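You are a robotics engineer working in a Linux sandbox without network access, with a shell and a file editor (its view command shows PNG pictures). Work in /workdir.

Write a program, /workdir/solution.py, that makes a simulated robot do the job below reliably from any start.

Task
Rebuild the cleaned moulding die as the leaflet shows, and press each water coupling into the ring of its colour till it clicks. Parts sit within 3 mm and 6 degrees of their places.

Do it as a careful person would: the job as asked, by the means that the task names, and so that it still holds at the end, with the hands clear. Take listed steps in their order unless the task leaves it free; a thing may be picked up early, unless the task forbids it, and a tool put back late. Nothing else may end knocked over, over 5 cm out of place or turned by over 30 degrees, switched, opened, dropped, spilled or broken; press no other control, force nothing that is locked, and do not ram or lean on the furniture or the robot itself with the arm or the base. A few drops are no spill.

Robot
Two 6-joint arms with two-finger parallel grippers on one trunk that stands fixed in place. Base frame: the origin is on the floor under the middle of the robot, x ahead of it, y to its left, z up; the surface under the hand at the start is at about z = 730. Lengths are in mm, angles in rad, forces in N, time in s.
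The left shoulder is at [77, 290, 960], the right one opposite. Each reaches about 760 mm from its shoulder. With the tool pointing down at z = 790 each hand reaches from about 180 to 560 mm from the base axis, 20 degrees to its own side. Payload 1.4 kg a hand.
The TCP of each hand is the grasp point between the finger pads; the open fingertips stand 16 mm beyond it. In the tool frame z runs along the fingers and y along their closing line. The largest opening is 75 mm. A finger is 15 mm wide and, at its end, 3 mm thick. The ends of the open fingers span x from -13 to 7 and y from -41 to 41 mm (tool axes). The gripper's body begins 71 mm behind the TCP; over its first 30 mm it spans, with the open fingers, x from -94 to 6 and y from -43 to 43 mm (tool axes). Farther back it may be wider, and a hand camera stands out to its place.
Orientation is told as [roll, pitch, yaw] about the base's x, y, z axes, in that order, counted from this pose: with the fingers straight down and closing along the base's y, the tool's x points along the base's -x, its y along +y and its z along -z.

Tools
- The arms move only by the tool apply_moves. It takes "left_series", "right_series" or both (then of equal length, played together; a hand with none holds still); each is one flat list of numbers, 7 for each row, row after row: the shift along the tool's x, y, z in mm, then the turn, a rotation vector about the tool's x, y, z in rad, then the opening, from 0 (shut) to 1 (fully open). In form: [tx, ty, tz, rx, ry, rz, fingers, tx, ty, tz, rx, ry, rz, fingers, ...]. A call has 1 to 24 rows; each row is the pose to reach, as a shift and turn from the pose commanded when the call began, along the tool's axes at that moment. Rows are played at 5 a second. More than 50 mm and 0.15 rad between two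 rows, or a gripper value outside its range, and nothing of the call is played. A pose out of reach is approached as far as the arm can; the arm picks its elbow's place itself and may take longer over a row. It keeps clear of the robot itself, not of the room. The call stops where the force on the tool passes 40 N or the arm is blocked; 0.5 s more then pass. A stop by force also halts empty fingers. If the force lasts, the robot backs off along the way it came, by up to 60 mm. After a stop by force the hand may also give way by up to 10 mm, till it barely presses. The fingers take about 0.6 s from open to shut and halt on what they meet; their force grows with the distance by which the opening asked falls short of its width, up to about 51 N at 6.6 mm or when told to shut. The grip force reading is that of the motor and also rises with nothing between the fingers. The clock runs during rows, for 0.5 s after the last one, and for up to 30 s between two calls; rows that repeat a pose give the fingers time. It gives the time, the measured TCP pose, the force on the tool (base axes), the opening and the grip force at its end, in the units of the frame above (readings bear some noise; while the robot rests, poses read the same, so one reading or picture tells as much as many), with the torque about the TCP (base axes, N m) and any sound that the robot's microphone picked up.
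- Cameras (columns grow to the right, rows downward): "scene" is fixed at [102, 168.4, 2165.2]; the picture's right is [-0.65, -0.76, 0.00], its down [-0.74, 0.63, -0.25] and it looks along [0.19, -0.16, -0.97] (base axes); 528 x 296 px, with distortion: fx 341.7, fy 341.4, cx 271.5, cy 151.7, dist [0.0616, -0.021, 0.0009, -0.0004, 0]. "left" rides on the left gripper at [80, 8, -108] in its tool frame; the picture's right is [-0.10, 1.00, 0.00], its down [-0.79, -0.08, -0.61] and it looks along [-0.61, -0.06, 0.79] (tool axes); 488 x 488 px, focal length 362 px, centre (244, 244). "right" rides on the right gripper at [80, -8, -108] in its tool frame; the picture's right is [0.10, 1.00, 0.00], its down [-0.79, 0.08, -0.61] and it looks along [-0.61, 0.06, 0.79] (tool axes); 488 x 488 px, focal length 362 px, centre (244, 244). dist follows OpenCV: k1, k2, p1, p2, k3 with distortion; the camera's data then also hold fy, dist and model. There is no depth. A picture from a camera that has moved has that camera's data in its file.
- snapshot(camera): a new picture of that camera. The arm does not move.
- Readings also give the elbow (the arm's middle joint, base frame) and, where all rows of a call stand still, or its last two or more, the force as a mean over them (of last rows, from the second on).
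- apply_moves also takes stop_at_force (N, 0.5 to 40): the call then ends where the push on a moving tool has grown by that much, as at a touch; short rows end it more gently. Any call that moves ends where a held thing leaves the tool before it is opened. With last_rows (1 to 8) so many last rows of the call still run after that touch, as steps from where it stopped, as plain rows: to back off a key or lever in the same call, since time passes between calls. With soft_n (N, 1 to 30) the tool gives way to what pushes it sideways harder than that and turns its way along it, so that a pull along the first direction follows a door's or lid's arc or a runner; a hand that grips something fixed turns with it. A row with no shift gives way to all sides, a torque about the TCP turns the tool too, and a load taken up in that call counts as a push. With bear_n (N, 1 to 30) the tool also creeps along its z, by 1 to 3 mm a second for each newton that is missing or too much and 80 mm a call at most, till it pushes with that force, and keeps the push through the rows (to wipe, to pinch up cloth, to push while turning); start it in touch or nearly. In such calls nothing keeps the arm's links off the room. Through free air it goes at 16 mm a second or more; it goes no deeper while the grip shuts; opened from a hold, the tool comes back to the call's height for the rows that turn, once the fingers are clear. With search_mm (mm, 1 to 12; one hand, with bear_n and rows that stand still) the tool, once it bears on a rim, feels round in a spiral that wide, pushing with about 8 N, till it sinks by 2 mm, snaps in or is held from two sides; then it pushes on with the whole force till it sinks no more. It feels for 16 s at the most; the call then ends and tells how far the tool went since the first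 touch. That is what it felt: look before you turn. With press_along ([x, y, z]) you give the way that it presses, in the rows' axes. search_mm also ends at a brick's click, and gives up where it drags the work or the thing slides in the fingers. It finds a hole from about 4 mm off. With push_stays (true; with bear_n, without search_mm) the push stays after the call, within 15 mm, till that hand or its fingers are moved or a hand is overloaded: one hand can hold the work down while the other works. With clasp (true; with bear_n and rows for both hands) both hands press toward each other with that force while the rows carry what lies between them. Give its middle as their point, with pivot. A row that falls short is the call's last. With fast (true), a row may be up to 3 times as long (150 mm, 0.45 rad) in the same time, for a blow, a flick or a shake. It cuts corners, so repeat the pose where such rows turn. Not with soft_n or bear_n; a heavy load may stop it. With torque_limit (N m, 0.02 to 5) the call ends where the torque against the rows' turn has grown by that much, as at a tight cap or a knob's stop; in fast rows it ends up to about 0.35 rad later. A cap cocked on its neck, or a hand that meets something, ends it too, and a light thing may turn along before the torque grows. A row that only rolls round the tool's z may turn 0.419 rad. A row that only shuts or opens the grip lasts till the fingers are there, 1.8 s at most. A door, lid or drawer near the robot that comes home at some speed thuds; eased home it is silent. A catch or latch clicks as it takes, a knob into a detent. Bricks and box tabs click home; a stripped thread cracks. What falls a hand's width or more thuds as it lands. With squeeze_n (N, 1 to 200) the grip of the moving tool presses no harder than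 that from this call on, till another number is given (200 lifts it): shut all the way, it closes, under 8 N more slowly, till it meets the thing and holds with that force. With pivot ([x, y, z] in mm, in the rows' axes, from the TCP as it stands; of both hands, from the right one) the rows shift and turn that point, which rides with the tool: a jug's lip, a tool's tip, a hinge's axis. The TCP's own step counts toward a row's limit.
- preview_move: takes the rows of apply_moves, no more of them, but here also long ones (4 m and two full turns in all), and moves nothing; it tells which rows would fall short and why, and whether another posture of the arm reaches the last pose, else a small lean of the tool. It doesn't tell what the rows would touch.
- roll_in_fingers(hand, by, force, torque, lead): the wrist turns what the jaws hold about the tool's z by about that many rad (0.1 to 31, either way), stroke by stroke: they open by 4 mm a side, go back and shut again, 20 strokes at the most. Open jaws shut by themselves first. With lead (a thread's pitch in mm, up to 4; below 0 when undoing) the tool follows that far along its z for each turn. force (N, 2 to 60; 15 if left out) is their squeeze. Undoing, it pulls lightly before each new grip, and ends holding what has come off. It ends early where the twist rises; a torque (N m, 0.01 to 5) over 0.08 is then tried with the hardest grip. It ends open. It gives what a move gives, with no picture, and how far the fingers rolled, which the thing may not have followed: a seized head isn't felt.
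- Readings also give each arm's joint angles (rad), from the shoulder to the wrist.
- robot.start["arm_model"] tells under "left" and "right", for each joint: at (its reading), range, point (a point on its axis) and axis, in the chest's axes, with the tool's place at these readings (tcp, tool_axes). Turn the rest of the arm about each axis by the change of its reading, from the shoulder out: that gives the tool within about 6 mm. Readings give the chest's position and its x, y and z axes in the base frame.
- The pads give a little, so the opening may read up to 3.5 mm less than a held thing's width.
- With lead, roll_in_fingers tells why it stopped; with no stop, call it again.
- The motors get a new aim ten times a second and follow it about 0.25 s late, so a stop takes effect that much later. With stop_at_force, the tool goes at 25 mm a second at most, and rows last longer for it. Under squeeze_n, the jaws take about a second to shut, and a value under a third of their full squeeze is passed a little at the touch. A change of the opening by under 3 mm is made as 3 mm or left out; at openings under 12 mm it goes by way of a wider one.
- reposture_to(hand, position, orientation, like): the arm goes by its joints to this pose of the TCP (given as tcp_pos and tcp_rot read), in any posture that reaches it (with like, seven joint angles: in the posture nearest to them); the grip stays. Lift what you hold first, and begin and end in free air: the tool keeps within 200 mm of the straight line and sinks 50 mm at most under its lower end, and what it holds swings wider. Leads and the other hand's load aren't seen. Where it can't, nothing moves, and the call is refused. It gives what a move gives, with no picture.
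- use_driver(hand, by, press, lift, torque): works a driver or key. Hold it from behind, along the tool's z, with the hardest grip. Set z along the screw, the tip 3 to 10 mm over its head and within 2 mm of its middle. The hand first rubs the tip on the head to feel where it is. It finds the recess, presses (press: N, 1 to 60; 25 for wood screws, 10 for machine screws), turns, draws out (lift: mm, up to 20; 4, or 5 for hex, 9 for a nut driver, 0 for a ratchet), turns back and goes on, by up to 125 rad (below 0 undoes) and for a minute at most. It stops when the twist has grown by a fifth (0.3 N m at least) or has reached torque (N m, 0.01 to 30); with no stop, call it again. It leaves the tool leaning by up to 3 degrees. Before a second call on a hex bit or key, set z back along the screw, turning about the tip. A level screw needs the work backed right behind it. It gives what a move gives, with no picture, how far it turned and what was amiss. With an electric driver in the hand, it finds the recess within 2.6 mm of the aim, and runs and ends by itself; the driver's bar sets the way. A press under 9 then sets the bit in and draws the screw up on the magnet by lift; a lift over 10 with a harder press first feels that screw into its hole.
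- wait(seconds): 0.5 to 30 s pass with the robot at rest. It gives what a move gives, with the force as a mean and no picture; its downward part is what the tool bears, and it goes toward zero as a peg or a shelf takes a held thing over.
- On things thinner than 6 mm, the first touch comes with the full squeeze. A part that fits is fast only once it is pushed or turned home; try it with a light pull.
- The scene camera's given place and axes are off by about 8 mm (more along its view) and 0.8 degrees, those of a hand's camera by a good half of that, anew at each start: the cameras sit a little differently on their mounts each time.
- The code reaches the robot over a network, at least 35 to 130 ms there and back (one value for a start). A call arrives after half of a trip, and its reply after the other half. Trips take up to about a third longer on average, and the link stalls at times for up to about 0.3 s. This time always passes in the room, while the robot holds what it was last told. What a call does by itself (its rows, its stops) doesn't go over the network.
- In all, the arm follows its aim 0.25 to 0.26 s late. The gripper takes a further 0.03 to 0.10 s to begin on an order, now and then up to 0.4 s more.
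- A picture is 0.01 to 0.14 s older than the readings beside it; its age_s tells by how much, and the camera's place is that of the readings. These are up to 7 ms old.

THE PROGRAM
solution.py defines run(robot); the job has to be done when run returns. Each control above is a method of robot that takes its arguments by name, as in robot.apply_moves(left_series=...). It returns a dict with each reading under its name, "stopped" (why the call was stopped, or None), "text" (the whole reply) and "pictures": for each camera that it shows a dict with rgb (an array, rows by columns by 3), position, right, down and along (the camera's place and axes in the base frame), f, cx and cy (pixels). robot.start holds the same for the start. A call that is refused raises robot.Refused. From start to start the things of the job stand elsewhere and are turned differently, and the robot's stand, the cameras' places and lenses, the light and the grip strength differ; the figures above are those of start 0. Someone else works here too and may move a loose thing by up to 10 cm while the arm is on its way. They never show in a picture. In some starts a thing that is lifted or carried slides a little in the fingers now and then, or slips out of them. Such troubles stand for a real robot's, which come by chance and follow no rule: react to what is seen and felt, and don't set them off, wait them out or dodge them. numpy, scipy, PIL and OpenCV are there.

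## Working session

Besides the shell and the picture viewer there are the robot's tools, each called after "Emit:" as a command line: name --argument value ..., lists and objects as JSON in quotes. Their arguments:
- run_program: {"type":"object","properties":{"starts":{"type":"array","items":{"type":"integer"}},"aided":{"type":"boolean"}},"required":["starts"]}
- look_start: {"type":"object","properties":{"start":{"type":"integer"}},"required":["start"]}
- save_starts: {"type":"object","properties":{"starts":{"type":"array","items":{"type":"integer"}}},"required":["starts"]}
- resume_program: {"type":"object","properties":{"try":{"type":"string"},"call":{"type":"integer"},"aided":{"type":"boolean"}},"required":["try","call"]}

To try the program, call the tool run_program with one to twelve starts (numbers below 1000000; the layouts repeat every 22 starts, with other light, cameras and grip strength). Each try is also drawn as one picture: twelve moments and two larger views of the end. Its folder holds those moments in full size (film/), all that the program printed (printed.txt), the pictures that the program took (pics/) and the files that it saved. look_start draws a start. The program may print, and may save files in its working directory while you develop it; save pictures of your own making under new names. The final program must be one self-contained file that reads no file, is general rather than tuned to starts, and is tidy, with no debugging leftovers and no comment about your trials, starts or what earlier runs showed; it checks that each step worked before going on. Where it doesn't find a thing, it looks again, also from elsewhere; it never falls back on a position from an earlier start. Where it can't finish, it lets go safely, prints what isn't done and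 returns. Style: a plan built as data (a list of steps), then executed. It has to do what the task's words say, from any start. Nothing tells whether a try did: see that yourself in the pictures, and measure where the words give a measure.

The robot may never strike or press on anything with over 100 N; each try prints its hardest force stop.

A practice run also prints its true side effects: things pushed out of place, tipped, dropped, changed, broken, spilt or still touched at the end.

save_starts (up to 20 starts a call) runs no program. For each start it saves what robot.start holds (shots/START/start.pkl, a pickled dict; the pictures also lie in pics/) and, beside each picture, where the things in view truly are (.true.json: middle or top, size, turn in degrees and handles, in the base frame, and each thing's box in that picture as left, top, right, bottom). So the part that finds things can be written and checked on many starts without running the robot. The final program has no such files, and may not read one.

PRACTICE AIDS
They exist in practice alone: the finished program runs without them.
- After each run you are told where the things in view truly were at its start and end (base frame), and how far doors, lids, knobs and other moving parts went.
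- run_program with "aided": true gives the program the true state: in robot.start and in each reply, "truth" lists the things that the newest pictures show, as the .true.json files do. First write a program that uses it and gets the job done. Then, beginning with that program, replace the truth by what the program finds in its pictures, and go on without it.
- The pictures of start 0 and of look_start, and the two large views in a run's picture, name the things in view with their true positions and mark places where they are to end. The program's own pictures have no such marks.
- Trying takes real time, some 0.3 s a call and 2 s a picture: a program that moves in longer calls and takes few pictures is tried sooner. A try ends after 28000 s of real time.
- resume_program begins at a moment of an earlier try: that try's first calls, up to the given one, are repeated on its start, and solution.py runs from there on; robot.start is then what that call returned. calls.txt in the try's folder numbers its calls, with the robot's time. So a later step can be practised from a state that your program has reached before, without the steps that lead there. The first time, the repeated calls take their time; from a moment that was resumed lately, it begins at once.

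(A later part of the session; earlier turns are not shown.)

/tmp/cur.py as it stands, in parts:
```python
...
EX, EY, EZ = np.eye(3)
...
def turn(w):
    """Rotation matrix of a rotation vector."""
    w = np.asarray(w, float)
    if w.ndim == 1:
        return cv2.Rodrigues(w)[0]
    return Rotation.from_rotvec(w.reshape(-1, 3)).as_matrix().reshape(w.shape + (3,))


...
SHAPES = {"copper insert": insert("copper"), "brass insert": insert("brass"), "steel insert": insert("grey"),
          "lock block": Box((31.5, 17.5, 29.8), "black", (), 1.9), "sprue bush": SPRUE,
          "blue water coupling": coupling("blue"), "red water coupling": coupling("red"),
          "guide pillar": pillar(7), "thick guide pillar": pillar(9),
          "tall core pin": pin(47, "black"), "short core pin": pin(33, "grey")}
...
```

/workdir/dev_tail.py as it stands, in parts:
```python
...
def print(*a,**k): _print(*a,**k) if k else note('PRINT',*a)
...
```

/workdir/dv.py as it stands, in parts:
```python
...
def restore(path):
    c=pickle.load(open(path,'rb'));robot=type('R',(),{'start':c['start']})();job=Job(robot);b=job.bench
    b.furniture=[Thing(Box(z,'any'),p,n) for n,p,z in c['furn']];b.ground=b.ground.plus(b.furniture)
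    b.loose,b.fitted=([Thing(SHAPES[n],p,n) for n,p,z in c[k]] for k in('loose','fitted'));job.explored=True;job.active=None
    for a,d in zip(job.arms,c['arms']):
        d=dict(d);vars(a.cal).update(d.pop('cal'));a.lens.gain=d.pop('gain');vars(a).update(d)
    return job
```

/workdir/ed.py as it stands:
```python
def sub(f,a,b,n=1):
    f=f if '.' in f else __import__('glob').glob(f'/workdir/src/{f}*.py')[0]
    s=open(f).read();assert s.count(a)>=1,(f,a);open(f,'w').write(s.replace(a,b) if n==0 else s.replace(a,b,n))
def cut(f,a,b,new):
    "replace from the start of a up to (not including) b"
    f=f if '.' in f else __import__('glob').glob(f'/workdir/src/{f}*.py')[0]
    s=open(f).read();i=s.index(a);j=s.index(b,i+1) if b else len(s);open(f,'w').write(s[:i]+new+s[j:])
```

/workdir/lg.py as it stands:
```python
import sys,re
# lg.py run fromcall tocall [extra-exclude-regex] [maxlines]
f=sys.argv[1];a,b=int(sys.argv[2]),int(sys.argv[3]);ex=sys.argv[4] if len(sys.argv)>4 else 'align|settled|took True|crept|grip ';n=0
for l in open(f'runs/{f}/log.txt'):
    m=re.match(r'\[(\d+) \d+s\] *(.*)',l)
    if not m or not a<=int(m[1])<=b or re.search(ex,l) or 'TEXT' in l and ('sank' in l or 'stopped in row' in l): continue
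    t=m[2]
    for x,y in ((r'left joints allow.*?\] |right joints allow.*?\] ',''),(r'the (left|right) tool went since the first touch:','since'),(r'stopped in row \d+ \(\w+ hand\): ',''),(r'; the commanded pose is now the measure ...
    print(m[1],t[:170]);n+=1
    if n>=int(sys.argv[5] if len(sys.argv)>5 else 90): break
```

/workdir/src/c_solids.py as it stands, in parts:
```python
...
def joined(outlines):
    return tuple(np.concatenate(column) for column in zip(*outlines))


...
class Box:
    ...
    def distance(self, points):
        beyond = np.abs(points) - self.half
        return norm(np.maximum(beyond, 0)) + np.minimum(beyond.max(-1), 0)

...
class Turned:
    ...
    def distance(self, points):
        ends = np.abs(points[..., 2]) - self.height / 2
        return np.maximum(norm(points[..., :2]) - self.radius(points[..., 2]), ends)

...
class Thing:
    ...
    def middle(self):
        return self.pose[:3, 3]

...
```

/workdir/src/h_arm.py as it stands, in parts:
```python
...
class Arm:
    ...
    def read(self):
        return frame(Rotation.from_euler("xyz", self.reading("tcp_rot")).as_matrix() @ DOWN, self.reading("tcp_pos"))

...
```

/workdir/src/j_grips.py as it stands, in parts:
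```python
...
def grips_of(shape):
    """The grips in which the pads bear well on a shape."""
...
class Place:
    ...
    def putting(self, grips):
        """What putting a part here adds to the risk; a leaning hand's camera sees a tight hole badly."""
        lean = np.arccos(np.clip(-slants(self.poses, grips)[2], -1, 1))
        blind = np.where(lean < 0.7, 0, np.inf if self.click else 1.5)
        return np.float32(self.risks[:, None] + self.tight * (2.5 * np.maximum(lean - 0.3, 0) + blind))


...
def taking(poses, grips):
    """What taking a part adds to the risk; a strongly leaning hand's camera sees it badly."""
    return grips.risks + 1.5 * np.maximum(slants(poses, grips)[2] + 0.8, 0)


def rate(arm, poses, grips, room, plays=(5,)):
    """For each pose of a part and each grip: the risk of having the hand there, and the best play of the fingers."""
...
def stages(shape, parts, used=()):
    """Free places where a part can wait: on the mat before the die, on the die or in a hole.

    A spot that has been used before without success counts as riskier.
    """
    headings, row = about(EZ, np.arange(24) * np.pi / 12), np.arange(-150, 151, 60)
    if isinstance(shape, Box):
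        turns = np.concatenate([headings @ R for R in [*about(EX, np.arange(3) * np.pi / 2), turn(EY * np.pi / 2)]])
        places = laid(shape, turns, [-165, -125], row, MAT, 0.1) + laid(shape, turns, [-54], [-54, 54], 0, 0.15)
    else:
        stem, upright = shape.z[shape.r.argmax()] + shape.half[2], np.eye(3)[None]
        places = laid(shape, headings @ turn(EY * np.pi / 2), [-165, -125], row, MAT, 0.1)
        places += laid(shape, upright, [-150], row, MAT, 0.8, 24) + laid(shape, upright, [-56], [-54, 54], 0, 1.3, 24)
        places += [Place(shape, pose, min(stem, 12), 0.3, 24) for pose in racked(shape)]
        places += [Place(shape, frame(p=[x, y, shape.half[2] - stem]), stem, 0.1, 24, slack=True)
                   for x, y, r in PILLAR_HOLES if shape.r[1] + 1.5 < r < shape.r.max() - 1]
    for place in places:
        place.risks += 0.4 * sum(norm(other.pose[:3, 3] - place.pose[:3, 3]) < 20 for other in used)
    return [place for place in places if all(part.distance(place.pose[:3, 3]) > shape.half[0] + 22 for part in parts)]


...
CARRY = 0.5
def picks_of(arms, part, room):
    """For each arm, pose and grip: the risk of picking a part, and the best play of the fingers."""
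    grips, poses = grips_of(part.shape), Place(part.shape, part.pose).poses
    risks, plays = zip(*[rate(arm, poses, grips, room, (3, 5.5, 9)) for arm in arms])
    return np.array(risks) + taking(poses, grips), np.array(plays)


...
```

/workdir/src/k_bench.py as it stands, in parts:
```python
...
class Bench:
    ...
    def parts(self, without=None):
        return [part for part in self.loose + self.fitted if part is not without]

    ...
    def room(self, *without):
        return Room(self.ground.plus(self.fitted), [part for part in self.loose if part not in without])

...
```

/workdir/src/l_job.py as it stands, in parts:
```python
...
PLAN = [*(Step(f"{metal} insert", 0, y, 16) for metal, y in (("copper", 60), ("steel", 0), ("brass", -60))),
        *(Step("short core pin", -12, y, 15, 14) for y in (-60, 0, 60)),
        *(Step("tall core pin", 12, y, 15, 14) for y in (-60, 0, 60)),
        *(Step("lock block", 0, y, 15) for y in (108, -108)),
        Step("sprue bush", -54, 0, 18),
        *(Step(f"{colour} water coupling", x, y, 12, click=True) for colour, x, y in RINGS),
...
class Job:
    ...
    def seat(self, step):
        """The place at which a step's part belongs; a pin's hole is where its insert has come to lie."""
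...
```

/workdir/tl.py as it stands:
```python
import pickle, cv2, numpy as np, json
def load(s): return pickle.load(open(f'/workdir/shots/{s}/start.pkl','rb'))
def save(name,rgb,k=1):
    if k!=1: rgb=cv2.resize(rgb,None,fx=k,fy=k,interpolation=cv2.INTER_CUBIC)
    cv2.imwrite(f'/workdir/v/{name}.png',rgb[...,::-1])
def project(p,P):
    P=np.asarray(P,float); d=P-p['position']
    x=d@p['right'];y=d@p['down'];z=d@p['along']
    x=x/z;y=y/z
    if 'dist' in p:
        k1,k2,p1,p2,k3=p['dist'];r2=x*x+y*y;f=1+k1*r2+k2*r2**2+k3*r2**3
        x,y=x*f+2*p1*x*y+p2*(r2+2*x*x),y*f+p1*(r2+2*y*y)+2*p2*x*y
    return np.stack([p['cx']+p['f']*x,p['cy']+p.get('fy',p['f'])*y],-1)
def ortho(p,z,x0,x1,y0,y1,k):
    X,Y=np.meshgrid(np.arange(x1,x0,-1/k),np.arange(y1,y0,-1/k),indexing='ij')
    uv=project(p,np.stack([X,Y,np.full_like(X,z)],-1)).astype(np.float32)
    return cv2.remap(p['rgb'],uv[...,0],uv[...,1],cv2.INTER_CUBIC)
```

```bash
cd /workdir && cat src/g_wsearch.py && cat src/d_parts.py && cat dv.py
```

```text
SURE = 0.66


def attitudes(shape):
    """Groups of ways in which a shape may rest on the bench, the likeliest first."""
    if isinstance(shape, Turned):
        headings = about(EZ, np.arange(20) * np.pi / 10)
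        tilted = [np.concatenate([headings @ about(EY, tilt) for tilt in tilts])
                  for tilts in ([np.pi / 2], [0.3], [1.3, 1.9], [0.7, 1.0])]
        return [np.eye(3)[None], *tilted, DOWN[None]]
    headings = about(EZ, np.arange(16) * np.pi / 16)
    tilted = [R @ headings for R in turn(np.array([EX, EY, -EX, -EY]) * 0.33)]
    return [headings, *tilted, headings @ turn(EX * np.pi / 2), headings @ turn(EY * np.pi / 2)]


def twins(part):
    """Other names and poses that fill much the same space, so that only edges tell them from this one."""
    if isinstance(part.shape, Turned):
        turns = [DOWN]
    elif part.shape.holes:
        turns = [turn(EZ * np.pi / 2), DOWN, DOWN @ turn(EZ * np.pi / 2)]
    else:
        turns = [*about(EY, np.arange(1, 4) * np.pi / 2)]
    kin = [name for name in SHAPES if name != part.name and "pillar" in name and "pillar" in part.name]
    return [(part.name, part.pose @ frame(R)) for R in turns] + [(name, part.pose) for name in kin]


def racked(shape):
    """Poses in those holes of the racks that take this shape."""
    if isinstance(shape, Box):
        return []
    stem = shape.z[shape.r.argmax()]
    return [frame(p=[*(rack.middle[:2] + (x, y)), max(MAT + rack.shape.height - stem, MAT + shape.height / 2)])
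            for rack in RACKS for x, y, r in rack.shape.holes if r >= shape.r[1]]


def guesses(clue, shape, rotations, ground, count):
    """Resting poses, well apart, at which a shape agrees best with a clue."""
    thick = clue.promise(shape)
    spots = np.argwhere(thick > 0.25)
    spots = spots[np.argsort(-thick[tuple(spots.T)])[:5000]] * clue.pitch + clue.low[:2]
    spots = np.c_[spots, np.zeros(len(spots))]
    skin = shape.skin(max(4.0, shape.reach / 3))
    batches = []
    for R in rotations:
        points = skin @ R.T
        under = points[points[:, 2] < points[:, 2].min() + 25]
        resting = frame(R, spots - ground.headroom(spots[:, None] + under)[:, None] * EZ)
        scores = clue.agreement(shape, resting)
        best = np.argsort(-scores)[:300]
        batches.append((resting[best], scores[best]))
    poses, scores = joined(batches)
    chosen = []
    while len(chosen) < count and len(scores) and scores.max() > 0.06:
        chosen.append(poses[scores.argmax()])
        apart = norm(poses[:, :2, 3] - chosen[-1][:2, 3]) > 0.6 * shape.reach
        poses, scores = poses[apart], scores[apart]
    return chosen


def knob_evidence(part, views, others):
    """From -1 to 1: how much more grooved a coupling looks at its upper end than at its lower one."""
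    grooves = [[1.5], [1.5]]
    for view in views:
        eye, hiding = apply(inv(part.pose), view.eye), in_the_way(view, part, others)
        for end, found in zip((1, -1), grooves):
            z, angle = np.meshgrid(1 + end * steps(11.5, 16.5, 0.5), np.arctan2(eye[1], eye[0]) + steps(-0.9, 0.9, 0.2))
            points = apply(part.pose, np.stack([4.4 * np.cos(angle), 4.4 * np.sin(angle), z], -1).reshape(-1, 3))
            if -0.75 < end * unit(eye)[2] < 0.87 and view.sees(points, hiding).mean() > 0.9:
                tone = view.tones(view.project(points)).reshape(z.shape + (3,)).mean((0, 2))
                found.append(np.abs(tone[:-4] - 2 * tone[2:-2] + tone[4:]).max())
    return float(np.clip(np.log(np.mean(grooves[0]) / np.mean(grooves[1])), -1, 1))


def hole_evidence(part, views, others):
    """From -1 to 1: how much better an insert's top shows holes where it should than a quarter turn from there."""
    points, tangents = joined([circle(x, y, part.shape.half[2], r, 12) for x, y, r in part.shape.holes])
    rims = [[1.5], [1.5]]
    for view in views:
        hiding = in_the_way(view, part, others)
        for pose, found in zip(part.pose @ frame(about(EZ, [0, np.pi / 2])), rims):
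            seen = view.sees(apply(pose, points), hiding)
            if unit(view.eye - part.middle) @ pose[:3, 2] > 0.35 and seen.mean() > 0.4:
                pixels, normals = view.normals(apply(pose, points[seen]), tangents[seen] @ pose[:3, :3].T)
                found.append(np.minimum(view.edges(pixels, normals, 2)[1], 12).mean())
    return float(np.clip(np.log(np.mean(rims[0]) / np.mean(rims[1])), -1, 1))


def details(part, views, others):
    """What the small marks that tell which way round a part is add to the merit of its pose."""
    if "coupling" in part.name:
        return 0.06 * (knob_evidence(part, views, others) - 0.6) - 0.1 * (part.pose[2, 2] < -0.8)
    return 0.1 * (hole_evidence(part, views, others) - 1) if "insert" in part.name else 0.0


def overlaps(thing, others):
    def inside(a, b):
        return (b.distance(apply(a.pose, a.shape.core[0])) < -0.5).mean() > 0.1

    return any(inside(thing, other) or inside(other, thing) for other in others
               if norm(other.middle - thing.middle) < other.shape.reach + thing.shape.reach)


class Search:
    """A search for parts in a region: colours or else the grain suggest where they are, and outlines decide."""

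    def __init__(self, views, known, ground, low, high):
        self.views, self.known, self.solid = views, known, [thing for thing in known if thing not in [DIE] + RACKS]
        self.corners, self.clues = ([*low, TABLE + 1], [*high, 56]), []
        self.ground, self.narrowed = ground, Heights(cv2.erode(ground.cells, np.ones((5, 5), np.uint8)))
        self.rivals, self.sure, self.hints = [], [], []

    def judge(self, name, pose, views):
        """The part fitted from this pose, with its merit."""
        part, others = Thing(SHAPES[name], pose, name), self.known + self.sure
        tilt = 0.003 if abs(pose[2, 2]) > 0.9999 else 0.1
        count, share, _ = fit_thing(part, views, others, (6, 4, 3, 2), [4, 4, 3, tilt, tilt, 0.2])
        skin = apply(part.pose, part.shape.skin(3.0))
        above, sunk = max(self.ground.headroom(skin), 0), max(-self.narrowed.headroom(skin), 0)
        seats = racked(part.shape) + [hint.pose for hint in self.hints]
        afloat = min([above + sunk] + [norm(seat[:3, 3] - part.middle) for seat in seats])
        if above + sunk < 2:
            part.pose = shifted(part.pose, (sunk - above) * EZ)
        agreement = max(clue.agreement(part.shape, part.pose) for clue in self.clues)
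        part.merit = (share * count / (count + 25) + 0.5 * min(agreement, 0.45)
                      + 0.03 * (part.pose[2, 2] - np.clip(afloat - 1.5, 0, 5)) + details(part, views, others) - 0.02)
        return part

    def weigh(self, name, pose):
        """The likeliest readings of what lies near this pose."""
        part, others, boxy = Thing(SHAPES[name], pose), self.known + self.sure, isinstance(SHAPES[name], Box)
        views = best_views(self.views, part, others, 7)
        best = self.judge(name, pose, views)
        if best.merit < SURE:
            axis = pose[:3, np.abs(pose[2, :3]).argmax()] if boxy else EZ
            angles = steps(-1.5, 1.5, 0.14) if boxy else np.unique(steps(-0.3, 0.3, 0.15) * (abs(pose[2, 2]) < 1))
            span = steps(-0.42 * part.shape.reach, 0.42 * part.shape.reach, 2.1)
            pose = scan(part, views[:5], others, about(axis, angles), np.column_stack(combinations(span, span, [0])))
            best = max(best, self.judge(name, pose, views), key=lambda part: part.merit)
        readings = [best] + [self.judge(*twin, views) for twin in twins(best) if best.merit > 0.3]
        better = max(readings, key=lambda part: part.merit)
        return readings + [self.judge(*twin, views) for twin in twins(better) if better.merit > best.merit + 0.03]

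    def choose(self, wanted):
        """The best readings that go together; less proof is asked of a part where it is expected."""
        chosen = []
        for part in sorted(self.rivals, key=lambda part: -part.merit):
            expected = any(hint.name == part.name and norm(hint.middle - part.middle) < 5
                           and hint.pose[:3, 2] @ part.pose[:3, 2] > 0.97 for hint in self.hints)
            if (part.merit > (0.37 if expected else 0.5) and sum(c.name == part.name for c in chosen) < wanted.count(part.name)
                    and not overlaps(part, chosen if expected else chosen + self.solid)):
                chosen.append(part)
        return chosen

    def find(self, wanted, hints=()):
        """Readings for the names in a list, as far as they are found; hints are parts where they may well be."""
        def complete(name):
            return sum(part.name == name for part in self.sure) == wanted.count(name)

        def consider(name, pose):
            tried = self.weigh(name, pose)
            self.rivals += tried
            self.sure = [part for part in self.choose(wanted) if part.merit > SURE]
            return max(part.merit for part in tried) > SURE

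        self.hints = hints
        for kind in (Votes, Grain):
            if all(map(complete, wanted)):
                break
            clue = kind(self.views, *self.corners, 2.0, self.known)
            self.clues.append(clue)
            for hint in hints:
                consider(hint.name, hint.pose)
            for rank, (name, shape) in itertools.product(range(7), SHAPES.items()):
                if complete(name) or rank >= len(attitudes(shape)):
                    continue
                poses = [pose for pose in racked(shape) if rank == 0 and clue.agreement(shape, pose) > 0.1]
                patience = len(poses) + (11 if rank == 0 else 4)
                for pose in poses + guesses(clue, shape, attitudes(shape)[rank], self.narrowed, 20):
                    if patience > 0 and not complete(name) and not overlaps(Thing(shape, pose), self.sure):
                        patience -= not consider(name, pose)
        return self.choose(wanted)


def pin(length, colour):
    return Turned([(0, 2.3, colour), (1.8, 3.6, colour), (15, 3.6, colour), (15, 6, colour), (length - 4, 6, colour),
                   (length, 4.5, colour)])


def pillar(r):
    return Turned([(0, r - 1.5, "grey"), (1.6, r - 0.15, "grey"), (20, r - 0.15, "grey"), (20, r + 3.4, "grey"),
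                   (24, r + 3.4, "grey"), (24, r + 1, "grey"), (66, r + 1, "grey"), (72, r - 1.8, "grey")])


def coupling(colour):
    return Turned([(0, 3, "brass"), (1.5, 4.2, "brass"), (12, 4.2, colour), (12, 8.4, colour), (28, 8.4, "brass"),
                   (28, 4.5, "brass"), (34, 4.5, "brass"), (34, 5.5, "brass"), (37, 5.5, "brass"), (38, 4.5, "brass")], 2.5)


def insert(colour):
    return Box((44, 44, 30), colour, [(-12, 0, 4.1), (12, 0, 4.1)], 1.8)


SPRUE = Turned([(0, 4.5, "brass"), (1.3, 5.6, "brass"), (18, 5.6, "brass"), (18, 14, "brass"), (30, 14, "brass"),
                (31, 13.3, "brass")], 2.6)

# In the order in which they are easiest to tell from everything else.
SHAPES = {"copper insert": insert("copper"), "brass insert": insert("brass"), "steel insert": insert("grey"),
          "lock block": Box((31.5, 17.5, 29.8), "black", (), 1.9), "sprue bush": SPRUE,
          "blue water coupling": coupling("blue"), "red water coupling": coupling("red"),
          "guide pillar": pillar(7), "thick guide pillar": pillar(9),
          "tall core pin": pin(47, "black"), "short core pin": pin(33, "grey")}


def weight(shape):
    """Roughly, in newtons."""
    if isinstance(shape, Box):
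        return 8e-5 * np.prod(2 * shape.half)
    return 8e-5 * np.pi * np.diff(shape.z) @ (shape.r[1:] * shape.r[:-1])
import glob as _g
for _f in sorted(_g.glob('/workdir/src/[a-w]_*.py')): exec(compile(open(_f).read(),_f,'exec'))
import pickle,tl,time,sys
from tl import save
np.set_printoptions(precision=3,suppress=True,linewidth=170)
def proj(T,P,f=361.6): d=apply(inv(T),P);return 244+f*d[...,:2]/d[...,2:]
def tile(ims,n):
    ims=list(ims);ims+=[ims[0]*0]*(-len(ims)%n);return np.vstack([np.hstack(ims[i:i+n]) for i in range(0,len(ims),n)])
def survey_of(s):
    S=pickle.load(open(sorted(_g.glob(f'/workdir/runs/*_start{s}/survey.pkl'))[-1],'rb'));V=[];LL={k:Lens(S['start']['pictures'][k]) for k in ('left','right')}
    for v in S['views']:
        lens=LL[v['side']];w=View(v['rgb'],lens,v['camera'],lens.free(v['mount'],v['gap']));w.side=v['side'];w.tag=v['tag'];V.append(w)
    S['cals']={}
    for side,(b,x,n) in S['cal'].items():
        c=Calibration(Chain(S['start'],side),n,b);c.x=x;S['cals'][side]=c
    d=np.mean([inv(c.foot(c.x))[:2,3] for c in S['cals'].values()],0);die=np.round((d-[28,20])/50)*50+[28,20];S['die']=die;S['d']=d
    for t in S['truth']: t['p']=np.array(t['centre'],float)-[die[0],die[1],773]
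    return S,V
def mosaic(V,z,x0,x1,y0,y1,k):
    xs=np.arange(x1,x0,-1/k);O=[];N=[]
    for i in range(0,len(xs),60):
        X,Y=np.meshgrid(xs[i:i+60],np.arange(y1,y0,-1/k),indexing='ij');P=np.stack([X,Y,0*X+z],-1).astype(np.float32);A=[];n=0
        for v in V:
            px=v.project(P).astype(np.float32);im=cv2.remap(v.rgb,px,None,cv2.INTER_LINEAR);ok=(cv2.remap(v.free,px,None,cv2.INTER_LINEAR)>254)&(unit(v.eye-P)[...,2]>.55);im[~ok]=255;A.append(im);n=n+ok
        A=np.sort(np.array(A),0);O.append(np.take_along_axis(A,(np.maximum(n-1,0)//2)[None,...,None],0)[0]*(n>0)[...,None].astype(np.uint8));N.append(n)
    return np.vstack(O),np.vstack(N)
def crop(v,c,size=50,k=5,up=None):
    "view re-aimed at c; size mm across"
    z=unit(c-v.eye);u=EZ if up is None else up;x=unit(cross(z,u));y=cross(z,x);t=(np.arange(size*k)-size*k/2)/k
    P=c+t[None,:,None]*x+t[:,None,None]*y
    im=cv2.remap(v.rgb,v.project(P).astype(np.float32),None,cv2.INTER_CUBIC)
    def to(Q):
        d=Q-v.eye;d=d*(norm(c-v.eye)/(d@z))[:,None];return np.c_[d@x,d@y]*k+size*k/2
    return im,to
def dots(im,px,col=(0,255,0)):
    for p in np.rint(px).astype(int):
        if 0<=p[0]<im.shape[1]-1 and 0<=p[1]<im.shape[0]-1: im[p[1]:p[1]+2,p[0]:p[0]+2]=col
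    return im
def bright(im,g=.7): return (255*(im/255.)**g).astype(np.uint8)
def survey(s):
    S,V=survey_of(s);C,X=pickle.load(open(f'/workdir/cache/cam{s}.pkl','rb'))
    for v,c in zip(V,C): v.camera=c
    for k in X: balance([v for v in V if v.side==k])
    for k in X: S['cals'][k].x=X[k]
    S['truth']=[t for t in S['truth'] if any(k in t['name'] for k in ('insert','pin','pillar','lock b','sprue','coupling'))]
    return S,V
def true_pose(t,flip=0):
    return t['p']
def truth(s): return [Thing(SHAPES[n],p,n) for n,p in pickle.load(open(f'/workdir/cache/true{s}.pkl','rb'))]
def furniture(s): return [Thing(Box(z,'any'),p,n) for n,z,p in pickle.load(open('/workdir/cache/furn.pkl','rb'))[s]]

def found(s): return [Thing(SHAPES[n],p,n) for n,p in pickle.load(open(f'/workdir/cache/found{s}.pkl','rb'))]
COL={"copper insert":(230,120,60),"brass insert":(220,200,60),"steel insert":(190,190,200),"lock block":(90,60,90),"sprue bush":(255,230,120),"blue water coupling":(60,110,255),"red water coupling":(255,50,50),"guide pillar":(160,255,160),"thick guide pillar":(40,200,40),"tall core pin":(255,0,255),"short core pin":(255,255,255)}
def plan_view(things,furn,k=.7):
    H=Heights.table().plus([BOARD,DIE]+RACKS+furn);im=np.repeat(np.clip((H.cells-TABLE)*2+30,0,130)[...,None],3,2).astype(np.uint8)
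    for t in things:
        m=Heights.table().plus([t]).cells>TABLE+.5;im[m]=COL[t.name]
    im=im[90:620,170:1260][::-1,::-1];return cv2.resize(im,None,fx=k,fy=k,interpolation=cv2.INTER_AREA)
def mkarms(s):
    S,V=survey(s);R=type('R',(),{'start':S['start']})();arms=[]
    for side in ('left','right'):
        a=Arm(R,side,S['cals'][side].base);a.cal=S['cals'][side];arms.append(a)
    return arms
SEATS=[("copper insert",0,60,0,15),("steel insert",0,0,0,15),("brass insert",0,-60,0,15)]+[("short core pin",-12,y,16.5,15) for y in (60,0,-60)]+[("tall core pin",12,y,23.5,15) for y in (60,0,-60)]+[("lock block",0,y,0,15) for y in (108,-108)]+[("sprue bush",-54,0,-2.5,18)]+[(c+" water coupling",x,y,7,12) for c,x,y in RINGS]+[(("thick " if r>8 else "")+"guide pillar",x,y,16,20) for x,y,r in PILLAR_HOLES]
def desc(m):
    z=m.tool[:3,2];return f"{m.arm.side[0]} r{m.risk:.2f} lean{np.arcsin(-m.tool[2,0]):+.2f} roll{m.tool[2,1]:+.2f} w{m.width:.0f}+{m.play:.0f} ->{m.place.pose[:3,3].round(0).astype(int).tolist()}{'^' if m.place.pose[2,2]>.9 else '_'}"

def restore(path):
    c=pickle.load(open(path,'rb'));robot=type('R',(),{'start':c['start']})();job=Job(robot);b=job.bench
    b.furniture=[Thing(Box(z,'any'),p,n) for n,p,z in c['furn']];b.ground=b.ground.plus(b.furniture)
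    b.loose,b.fitted=([Thing(SHAPES[n],p,n) for n,p,z in c[k]] for k in('loose','fitted'));job.explored=True;job.active=None
    for a,d in zip(job.arms,c['arms']):
        d=dict(d);vars(a.cal).update(d.pop('cal'));a.lens.gain=d.pop('gain');vars(a).update(d)
    return job
```

```bash
cd /workdir && ulimit -v 2500000; export OMP_NUM_THREADS=1; cat > t36.py <<'E'
exec(open('dv.py').read())
job=restore('runs/028_start46/nomove1363.pkl');b=job.bench;part=[x for x in b.loose if x.name=='lock block'][0]
print([ (x.middle.round().tolist()) for x in b.loose if x.name=='lock block'])
arms=job.arms;room=b.room(part);goals=[job.seat(PLAN[10])];between=stages(part.shape,b.parts(part))
grips, places, (picks, plays) = grips_of(part.shape), goals + between, picks_of(arms, part, room)
poses, extra, exact = joined([(place.poses, place.putting(grips), place.exact) for place in places])
firsts = np.cumsum([0] + [len(place.poses) for place in places[:-1]])
takes, puts = [], []
for arm in arms:
    risks = rate(arm, poses, grips, room)[0]
    takes.append(np.minimum.reduceat(np.where(exact[:, None], risks + taking(poses, grips), np.inf), firsts) + CARRY)
    puts.append(np.minimum.reduceat(risks + extra, firsts))
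takes, puts = np.array(takes), np.array(puts)
print(len(places),'goal put',puts[:,0].min(1),np.isfinite(puts[:,0]).sum(1))
rest = np.r_[np.zeros(len(goals)), np.full(len(between), np.inf)]
for _ in range(6):
    rest = np.minimum(rest, (takes + (puts + rest[:, None]).min(1, keepdims=True)).min((0, 2)))
    onward = puts + rest[:, None]
    total = picks + onward.min(1)[:, None] + CARRY
    print(np.isfinite(rest).sum(),total.min())
print('picks',np.isfinite(picks).sum((1,2)),'puts for pickable grips',np.isfinite(puts[1][:,np.isfinite(picks[1]).any(0)]).any(1).sum())
print(job.seat(PLAN[10]).pose[:3,3],[(x.name,x.middle.round().tolist()) for x in b.fitted])
E
time python3 t36.py; python3 lg.py 028_start46 1250 1400 'fit|settled|crept|grip' 60
```

```text
[[162.0, -364.0, -27.0]]
1153 goal put [0.148 0.091] [ 37 100]
274 inf
440 inf
577 inf
577 inf
577 inf
577 inf
picks [  0 440] puts for pickable grips 165
[   0.  -108.    -0.1] [('copper insert', [0.0, 60.0, -1.0]), ('steel insert', [-0.0, -0.0, -1.0]), ('brass insert', [-0.0, -60.0, -1.0]), ('short core pin', [-12.0, -60.0, 16.0]), ('short core pin', [-12.0, -0.0, 16.0]), ('short core pin', [-12.0, 60.0, 16.0]), ('tall core pin', [12.0, -60.0, 22.0]), ('tall core pin', [12.0, -0.0, 22.0]), ('tall core pin', [12.0, 60.0, 22.0]), ('lock block', [0.0, 108.0, -0.0])]
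1252 align True 151 moved [0.5 0.6 -0.5]
1252 RESULT True
1252 STEP 10 lock block 0 -108 real 1581
1252 TAKE lock block [128.7 -366.1 -20.1] up1.00 right risk 0.82 lean +0.00 roll -0.00 w18+9 held [1 0 21] -> [0 -108 -0.1] 1
1260 align True 0 moved [0 0 0]
1260 align False 0 moved [0 0 0]
1264 align True 0 moved [0 0 0]
1264 align False 0 moved [0 0 0]
1269 align True 0 moved [0 0 0]
1269 align False 0 moved [0 0 0]
1273 align True 61 moved [-1 1.1 1.1]
1273 align False 61 moved [-0.8 0.9 0.9]
1277 align True 0 moved [0 0 0]
1277 align False 0 moved [0 0 0]
1281 align True 184 moved [0.1 0.8 -0.7]
1286 align True 86 moved [0.6 0.9 -0.3]
1286 align False 83 moved [0.2 -0.3 -0.3]
1291 align True 73 moved [-0.2 -0.6 1]
1291 align False 76 moved [-0.2 -0.4 0.7]
1294 align True 97 moved [0 -0.5 0.3]
1294 align False 97 moved [0 -0.4 0.2]
1297 align True 111 moved [0.1 -0.4 -0.2]
1297 align False 109 moved [0 -0.3 0]
1297 SEARCHED lock block [129.2 -366.5 -20.2] new [('lock block', [129.1, -366.4, -20.1], 1, 0.79)] missing []
1297 took
1297 TAKE lock block [129.1 -366.4 -20.1] up1.00 right risk 0.82 lean -0.00 roll +0.00 w18+9 held [1 0 21] -> [0 -108 -0.1] 1
1301 align True 0 moved [0 0 0]
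1301 align False 0 moved [0 0 0]
1314 took True
1320 INJECT
1320 PRINT right arm: the held thing left the tool
1328 align True 72 moved [-0.2 0.4 0.8]
1328 align False 74 moved [-0.1 0.3 0.6]
1332 align True 85 moved [-0.1 0 0.1]
1332 align False 84 moved [0 0 0.1]
1337 align True 87 moved [0.4 1.4 0.3]
1337 align False 82 moved [-0.1 -0.1 -0.3]
1342 align True 118 moved [0.4 0.3 -0.2]
1342 align False 113 moved [0.3 0.2 -0.3]
1346 align True 253 moved [-0.2 1 -0.6]
1351 align True 104 moved [0.2 0.2 0.2]
1351 align False 99 moved [0.2 0.3 0]
1355 align True 0 moved [0 0 0]
1355 align False 0 moved [0 0 0]
1360 align True 171 moved [0 -0.3 0.7]
1363 align True 175 moved [0.1 0 0.7]
1363 SEARCHED lock block [127.6 -345.3 -20] new [('lock block', [162.1, -363.9, -27.1], -0.01, 0.73)] missing []
1363 NO MOVE [([162.1, -363.9, -27.1], [-1, 0.02, -0.01])]
1370 align True 147 moved [-0.6 -1.2 0.1]
1370 align False 149 moved [-0.6 -1 0.2]
1373 align True 141 moved [0.2 -1.7 0.3]
1373 align False 141 moved [0.2 -1.6 0.3]
1377 align True 319 moved [-0.8 0.6 0.5]
1380 align True 254 moved [0.3 0.3 -1]
1385 align True 335 moved [0.1 -0.1 -0.4]
1388 align True 63 moved [-0.3 -0.6 0]
1388 align False 63 moved [-0.2 -0.5 0]
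1391 align True 128 moved [0 -1.2 0.6]
1391 align False 127 moved [0.1 -1 0.6]
1394 align True 251 moved [0 -0.2 -0.6]
real	0m16.148s
user	0m15.370s
sys	0m0.496s
```

```bash
cd /workdir && ulimit -v 2500000; export OMP_NUM_THREADS=1; cat >> t36.py <<'E'
up=np.array([p.pose[2,:3].round() for p in places]);keys=sorted({tuple(u) for u in up})
pk=np.isfinite(picks[1]).any(0)
for k in keys:
    m=(up==k).all(1);print(k,m.sum(),'finite',np.isfinite(rest[m]).sum(),'min',rest[m].min(),'from pick',np.isfinite(puts[1][m][:,pk]).any(1).sum())
# transitions between groups
for k in keys:
    m=(up==k).all(1)
    for k2 in keys:
        m2=(up==k2).all(1)
        print(k,'->',k2,(takes[:,m].min(1)+puts[:,m2].min(1)).min(1))
E
time python3 t36.py | tail -22; python3 lg.py 026_start23 0 3000 'fit|settled|crept|grip|align' 400 | grep -A6 "STEP 9" | head -12; cat t31.py
```

```text
picks [  0 440] puts for pickable grips 165
[   0.  -108.    -0.1] [('copper insert', [0.0, 60.0, -1.0]), ('steel insert', [-0.0, -0.0, -1.0]), ('brass insert', [-0.0, -60.0, -1.0]), ('short core pin', [-12.0, -60.0, 16.0]), ('short core pin', [-12.0, -0.0, 16.0]), ('short core pin', [-12.0, 60.0, 16.0]), ('tall core pin', [12.0, -60.0, 22.0]), ('tall core pin', [12.0, -0.0, 22.0]), ('tall core pin', [12.0, 60.0, 22.0]), ('lock block', [0.0, 108.0, -0.0])]
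(np.float64(-1.0), np.float64(0.0), np.float64(0.0)) 288 finite 0 min inf from pick 165
(np.float64(0.0), np.float64(0.0), np.float64(-1.0)) 288 finite 0 min inf from pick 0
(np.float64(0.0), np.float64(0.0), np.float64(1.0)) 289 finite 289 min 0.0 from pick 0
(np.float64(0.0), np.float64(1.0), np.float64(0.0)) 288 finite 288 min 8.984066060588091 from pick 0
(np.float64(-1.0), np.float64(0.0), np.float64(0.0)) -> (np.float64(-1.0), np.float64(0.0), np.float64(0.0)) [1.028 1.028]
(np.float64(-1.0), np.float64(0.0), np.float64(0.0)) -> (np.float64(0.0), np.float64(0.0), np.float64(-1.0)) [inf inf]
(np.float64(-1.0), np.float64(0.0), np.float64(0.0)) -> (np.float64(0.0), np.float64(0.0), np.float64(1.0)) [inf inf]
(np.float64(-1.0), np.float64(0.0), np.float64(0.0)) -> (np.float64(0.0), np.float64(1.0), np.float64(0.0)) [inf inf]
(np.float64(0.0), np.float64(0.0), np.float64(-1.0)) -> (np.float64(-1.0), np.float64(0.0), np.float64(0.0)) [inf inf]
(np.float64(0.0), np.float64(0.0), np.float64(-1.0)) -> (np.float64(0.0), np.float64(0.0), np.float64(-1.0)) [0.887 0.887]
(np.float64(0.0), np.float64(0.0), np.float64(-1.0)) -> (np.float64(0.0), np.float64(0.0), np.float64(1.0)) [inf inf]
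(np.float64(0.0), np.float64(0.0), np.float64(-1.0)) -> (np.float64(0.0), np.float64(1.0), np.float64(0.0)) [inf inf]
(np.float64(0.0), np.float64(0.0), np.float64(1.0)) -> (np.float64(-1.0), np.float64(0.0), np.float64(0.0)) [inf inf]
(np.float64(0.0), np.float64(0.0), np.float64(1.0)) -> (np.float64(0.0), np.float64(0.0), np.float64(-1.0)) [inf inf]
(np.float64(0.0), np.float64(0.0), np.float64(1.0)) -> (np.float64(0.0), np.float64(0.0), np.float64(1.0)) [0.887 0.861]
(np.float64(0.0), np.float64(0.0), np.float64(1.0)) -> (np.float64(0.0), np.float64(1.0), np.float64(0.0)) [  inf 6.266]
(np.float64(0.0), np.float64(1.0), np.float64(0.0)) -> (np.float64(-1.0), np.float64(0.0), np.float64(0.0)) [inf inf]
(np.float64(0.0), np.float64(1.0), np.float64(0.0)) -> (np.float64(0.0), np.float64(0.0), np.float64(-1.0)) [inf inf]
(np.float64(0.0), np.float64(1.0), np.float64(0.0)) -> (np.float64(0.0), np.float64(0.0), np.float64(1.0)) [  inf 8.984]
(np.float64(0.0), np.float64(1.0), np.float64(0.0)) -> (np.float64(0.0), np.float64(1.0), np.float64(0.0)) [1.017 1.017]
546 STEP 9 lock block 0 108 real 561
546 TAKE lock block [30.2 -411 -20.1] up1.00 right risk 0.95 lean +0.26 roll -0.00 w32+9 held [5 0 21] -> [0 108 -0.1] 1
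567 took True
580 brought [0 108 -0.1] lean +0.26 early 0
586 bear -1.2 miss [-0.3 1 6] F [0.8 0 1.8]
587 enter [0.2 -0.7] depth 13.8 F [1.3 1.7 2.7]
591 RESULT True
exec(open('dv.py').read())
rng=np.random.default_rng(int(sys.argv[1]))
for ck,name,st in (('026_start29/ck10_*','lock block',10),('026_start27/ck1_*','steel insert',1)):
  for R in (turn(EX*np.pi/2),turn(EY*np.pi/2),DOWN):
    job=restore(_g.glob('runs/'+ck)[0]);part=[p for p in job.bench.loose if p.name==name][0];R=about(EZ,rng.uniform(0,6.28))@R
    part.pose=frame(R,[rng.uniform(-180,-120),rng.uniform(-140,140),MAT-(part.shape.corners@R[2]).min()]);o=[];t=time.process_time()
    for _ in range(6):
        m=job.next_move(name,job.seat(PLAN[st]))
        if not m: o.append('NONE');break
        o.append(desc(m));m.part.pose=nudged(m.place.pose,np.r_[rng.normal(0,1,2),0,0,0,rng.normal(0,.03)]*(not m.place.tight));job.used.append(m.place)
        if m.place.tight: break
    print(name,R[2].round(),f'{time.process_time()-t:.0f}s',*['\n   '+x for x in o],flush=True)
real	0m15.939s
user	0m15.229s
sys	0m0.549s
```

```bash
cd /workdir && ulimit -v 2500000; export OMP_NUM_THREADS=1; cat > e1.py <<'E'
from ed import *
sub('j_grips',"""    return [place for place in places if all(part.distance(place.pose[:3, 3]) > shape.half[0] + 22 for part in parts)]""",
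"""    gap = shape.half[0] + (14 if isinstance(shape, Box) else 22)
    return [place for place in places if all(part.distance(place.pose[:3, 3]) > gap for part in parts)]""")
sub('g_wsearch',"""    return [headings, *tilted, headings @ turn(EX * np.pi / 2), headings @ turn(EY * np.pi / 2)]""",
"""    sideways = [headings @ turn(axis * np.pi / 2) for axis in (EX, EY)]
    on_edge = [sideways[0] @ turn(EZ * np.pi / 4), *(headings @ turn(axis * np.pi / 4) for axis in (EX, EY))]
    return [headings, *tilted, *sideways, *on_edge]""")
sub('g_wsearch',"itertools.product(range(7), SHAPES.items())","itertools.product(range(10), SHAPES.items())")
E
python3 e1.py; (time python3 t36.py | tail -22 | sed 's/np.float64//g') & (time python3 t28.py 0/1 runs/028_start40/ep258.pkl 2>&1 | tail -12); wait
```

```text
picks [  0 440] puts for pickable grips 213
[   0.  -108.    -0.1] [('copper insert', [0.0, 60.0, -1.0]), ('steel insert', [-0.0, -0.0, -1.0]), ('brass insert', [-0.0, -60.0, -1.0]), ('short core pin', [-12.0, -60.0, 16.0]), ('short core pin', [-12.0, -0.0, 16.0]), ('short core pin', [-12.0, 60.0, 16.0]), ('tall core pin', [12.0, -60.0, 22.0]), ('tall core pin', [12.0, -0.0, 22.0]), ('tall core pin', [12.0, 60.0, 22.0]), ('lock block', [0.0, 108.0, -0.0])]
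((-1.0), (0.0), (0.0)) 336 finite 336 min 2.246780396225227 from pick 213
((0.0), (0.0), (-1.0)) 336 finite 336 min 3.638017026410615 from pick 0
((0.0), (0.0), (1.0)) 337 finite 337 min 0.0 from pick 0
((0.0), (1.0), (0.0)) 336 finite 336 min 2.317464380094224 from pick 0
((-1.0), (0.0), (0.0)) -> ((-1.0), (0.0), (0.0)) [1.028 1.028]
((-1.0), (0.0), (0.0)) -> ((0.0), (0.0), (-1.0)) [1.386 1.386]
((-1.0), (0.0), (0.0)) -> ((0.0), (0.0), (1.0)) [1.386 1.386]
((-1.0), (0.0), (0.0)) -> ((0.0), (1.0), (0.0)) [1.485 1.483]
((0.0), (0.0), (-1.0)) -> ((-1.0), (0.0), (0.0)) [1.327 1.327]
((0.0), (0.0), (-1.0)) -> ((0.0), (0.0), (-1.0)) [0.887 0.887]
((0.0), (0.0), (-1.0)) -> ((0.0), (0.0), (1.0)) [inf inf]
((0.0), (0.0), (-1.0)) -> ((0.0), (1.0), (0.0)) [1.474 1.472]
((0.0), (0.0), (1.0)) -> ((-1.0), (0.0), (0.0)) [1.327 1.327]
((0.0), (0.0), (1.0)) -> ((0.0), (0.0), (-1.0)) [inf inf]
((0.0), (0.0), (1.0)) -> ((0.0), (0.0), (1.0)) [0.887 0.861]
((0.0), (0.0), (1.0)) -> ((0.0), (1.0), (0.0)) [1.474 1.472]
((0.0), (1.0), (0.0)) -> ((-1.0), (0.0), (0.0)) [1.454 1.454]
((0.0), (1.0), (0.0)) -> ((0.0), (0.0), (-1.0)) [1.457 1.456]
((0.0), (1.0), (0.0)) -> ((0.0), (0.0), (1.0)) [1.457 1.456]
((0.0), (1.0), (0.0)) -> ((0.0), (1.0), (0.0)) [1.017 1.017]
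40/ep258 6 27s +TRUE steel ins@[-1, -2, 15] t90 m0.73
real	0m19.047s
user	0m18.012s
sys	0m0.534s

real	0m27.905s
user	0m27.411s
sys	0m0.261s
```

```bash
cd /workdir && ulimit -v 2500000; export OMP_NUM_THREADS=1; ls runs/028_start40/*.pkl runs/028_start46/*.pkl | tr '\n' ' '; cat ep.py | head -30; (time python3 t31.py 3 2>&1 | tail -40)
```

```text
runs/028_start40/ck0_159.pkl runs/028_start40/ck1_208.pkl runs/028_start40/ep159.pkl runs/028_start40/ep258.pkl runs/028_start40/ep377.pkl runs/028_start40/ep500.pkl runs/028_start40/ep623.pkl runs/028_start40/nomove379.pkl runs/028_start40/nomove501.pkl runs/028_start40/nomove624.pkl runs/028_start40/recs.pkl runs/028_start46/ck0_151.pkl runs/028_start46/ck10_1252.pkl runs/028_start46/ck1_192.pkl runs/028_start46/ck2_233.pkl runs/028_start46/ck3_332.pkl runs/028_start46/ck4_430.pkl runs/028_start46/ck5_526.pkl runs/028_start46/ck6_562.pkl runs/028_start46/ck7_599.pkl runs/028_start46/ck8_643.pkl runs/028_start46/ck9_1141.pkl runs/028_start46/ep1141.pkl runs/028_start46/ep1211.pkl runs/028_start46/ep1297.pkl runs/028_start46/ep1363.pkl runs/028_start46/ep151.pkl runs/028_start46/ep292.pkl runs/028_start46/ep392.pkl runs/028_start46/ep490.pkl runs/028_start46/ep708.pkl runs/028_start46/ep769.pkl runs/028_start46/ep871.pkl runs/028_start46/ep934.pkl runs/028_start46/ep994.pkl runs/028_start46/nomove1363.pkl runs/028_start46/nomove1482.pkl runs/028_start46/nomove1604.pkl runs/028_start46/recs.pkl exec(open('dv.py').read())
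def episode(path):
    E=pickle.load(open(path,'rb'));V=[]
    for d in E['views']:
        lens=Lens(dict(f=d['f'],cx=244,cy=244,rgb=np.zeros((488,488,3))));lens.gain=d['gain']
        V.append(View(cv2.imdecode(d['png'],1),lens,d['camera'],cv2.imdecode(d['free'],0)))
    E['V']=V;E['F']=[Thing(Box(z,'any'),p,n) for n,p,z in E['furn']]
    for k in('parts','hints','found'): E[k]=[Thing(SHAPES[n],p,n) for n,p,z in E[k]]
    E['known']=[DIE]+RACKS+E['F']+E['parts'];E['ground']=bare_bench().plus(E['F']).plus(E['parts'])
    call=int(path.split('ep')[-1][:-4])
    T=[dict(t,p=np.array(t['centre'])-E['die']) for t in E['truth'].values() if t['name'] in E['wanted'] and t['call']>call-60]
    T=[t for t in T if all(norm(t['p']-p.middle)>6 for p in E['parts'])]
    last=max([t['call'] for t in T],default=0)
    E['T']=[t for t in T if t['call']>call-(22 if len(V)<12 else 200) and (t['p'][:2]>E['low']).all() and (t['p'][:2]<E['high']).all()]
    return E
def replay(E):
    Q=Search(E['V'],E['known'],E['ground'],E['low'],E['high']);return Q,Q.find(E['wanted'],E['hints'])
def short(p): return f"{p.name[:9]}@{p.middle.round(0).astype(int).tolist()} t{np.degrees(np.arccos(np.clip(p.pose[2,2],-1,1))):.0f} m{p.merit:.2f}"
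def show(E,c,things=(),size=90,n=8,k=2.4):
    th=Thing(SHAPES['sprue bush'],frame(p=c));ims=[]
    for v in best_views(E['V'],th,[],n):
        im,to=crop(v,np.array(c,float),size,k);im=bright(im)
        for t,col in zip(things,[(0,255,0),(255,0,0),(255,255,0)]): dots(im,to(t.outline(v.eye)[0][::2]),col)
        ims.append(im)
    return ims+[ims[0]*0]*(n-len(ims))
lock block [0. 1. 0.] 46s 
   l r3.29 lean-0.00 roll+0.00 w32+9 ->[-125, 150, -26]_ 
   l r2.27 lean-0.52 roll+0.00 w32+9 ->[-54, -54, 15]^ 
   r r0.82 lean+0.26 roll+0.00 w18+9 ->[0, -108, 0]^
lock block [-1.  0.  0.] 46s 
   l r3.23 lean-0.00 roll+0.00 w18+9 ->[-125, 150, -19]_ 
   l r2.20 lean-0.52 roll+0.00 w18+9 ->[-54, -54, 15]^ 
   r r0.82 lean+0.26 roll+0.00 w18+9 ->[0, -108, 0]^
lock block [ 0.  0. -1.] 47s 
   r r3.72 lean-0.52 roll+0.00 w18+9 ->[-54, 54, 16]_ 
   l r2.43 lean-0.52 roll+0.00 w18+6 ->[-54, -54, 15]^ 
   r r0.82 lean+0.26 roll+0.00 w18+9 ->[0, -108, 0]^
steel insert [0. 1. 0.] 33s 
   r r3.17 lean-0.26 roll-0.00 w44+9 ->[-54, -54, 22]_ 
   r r2.45 lean-0.52 roll+0.00 w44+9 ->[-54, -54, 15]^ 
   r r0.76 lean-0.00 roll+0.00 w44+9 ->[0, 0, -1]^
steel insert [-1.  0.  0.] 33s 
   r r3.17 lean-0.26 roll+0.00 w30+9 ->[-125, 150, -13]_ 
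   l r2.05 lean-0.52 roll+0.00 w44+9 ->[-54, -54, 15]^ 
   r r0.76 lean-0.00 roll+0.00 w44+9 ->[0, 0, -1]^
steel insert [ 0.  0. -1.] 48s 
   l r4.28 lean-0.26 roll+0.00 w44+9 ->[-125, 150, -20]_ 
   l r3.40 lean-0.52 roll+0.00 w44+9 ->[-54, -54, 22]_ 
   r r2.45 lean-0.52 roll+0.00 w44+9 ->[-54, -54, 15]^ 
   r r0.76 lean-0.00 roll+0.00 w44+9 ->[0, 0, -1]^
real	4m17.148s
user	4m12.013s
sys	0m3.737s
```

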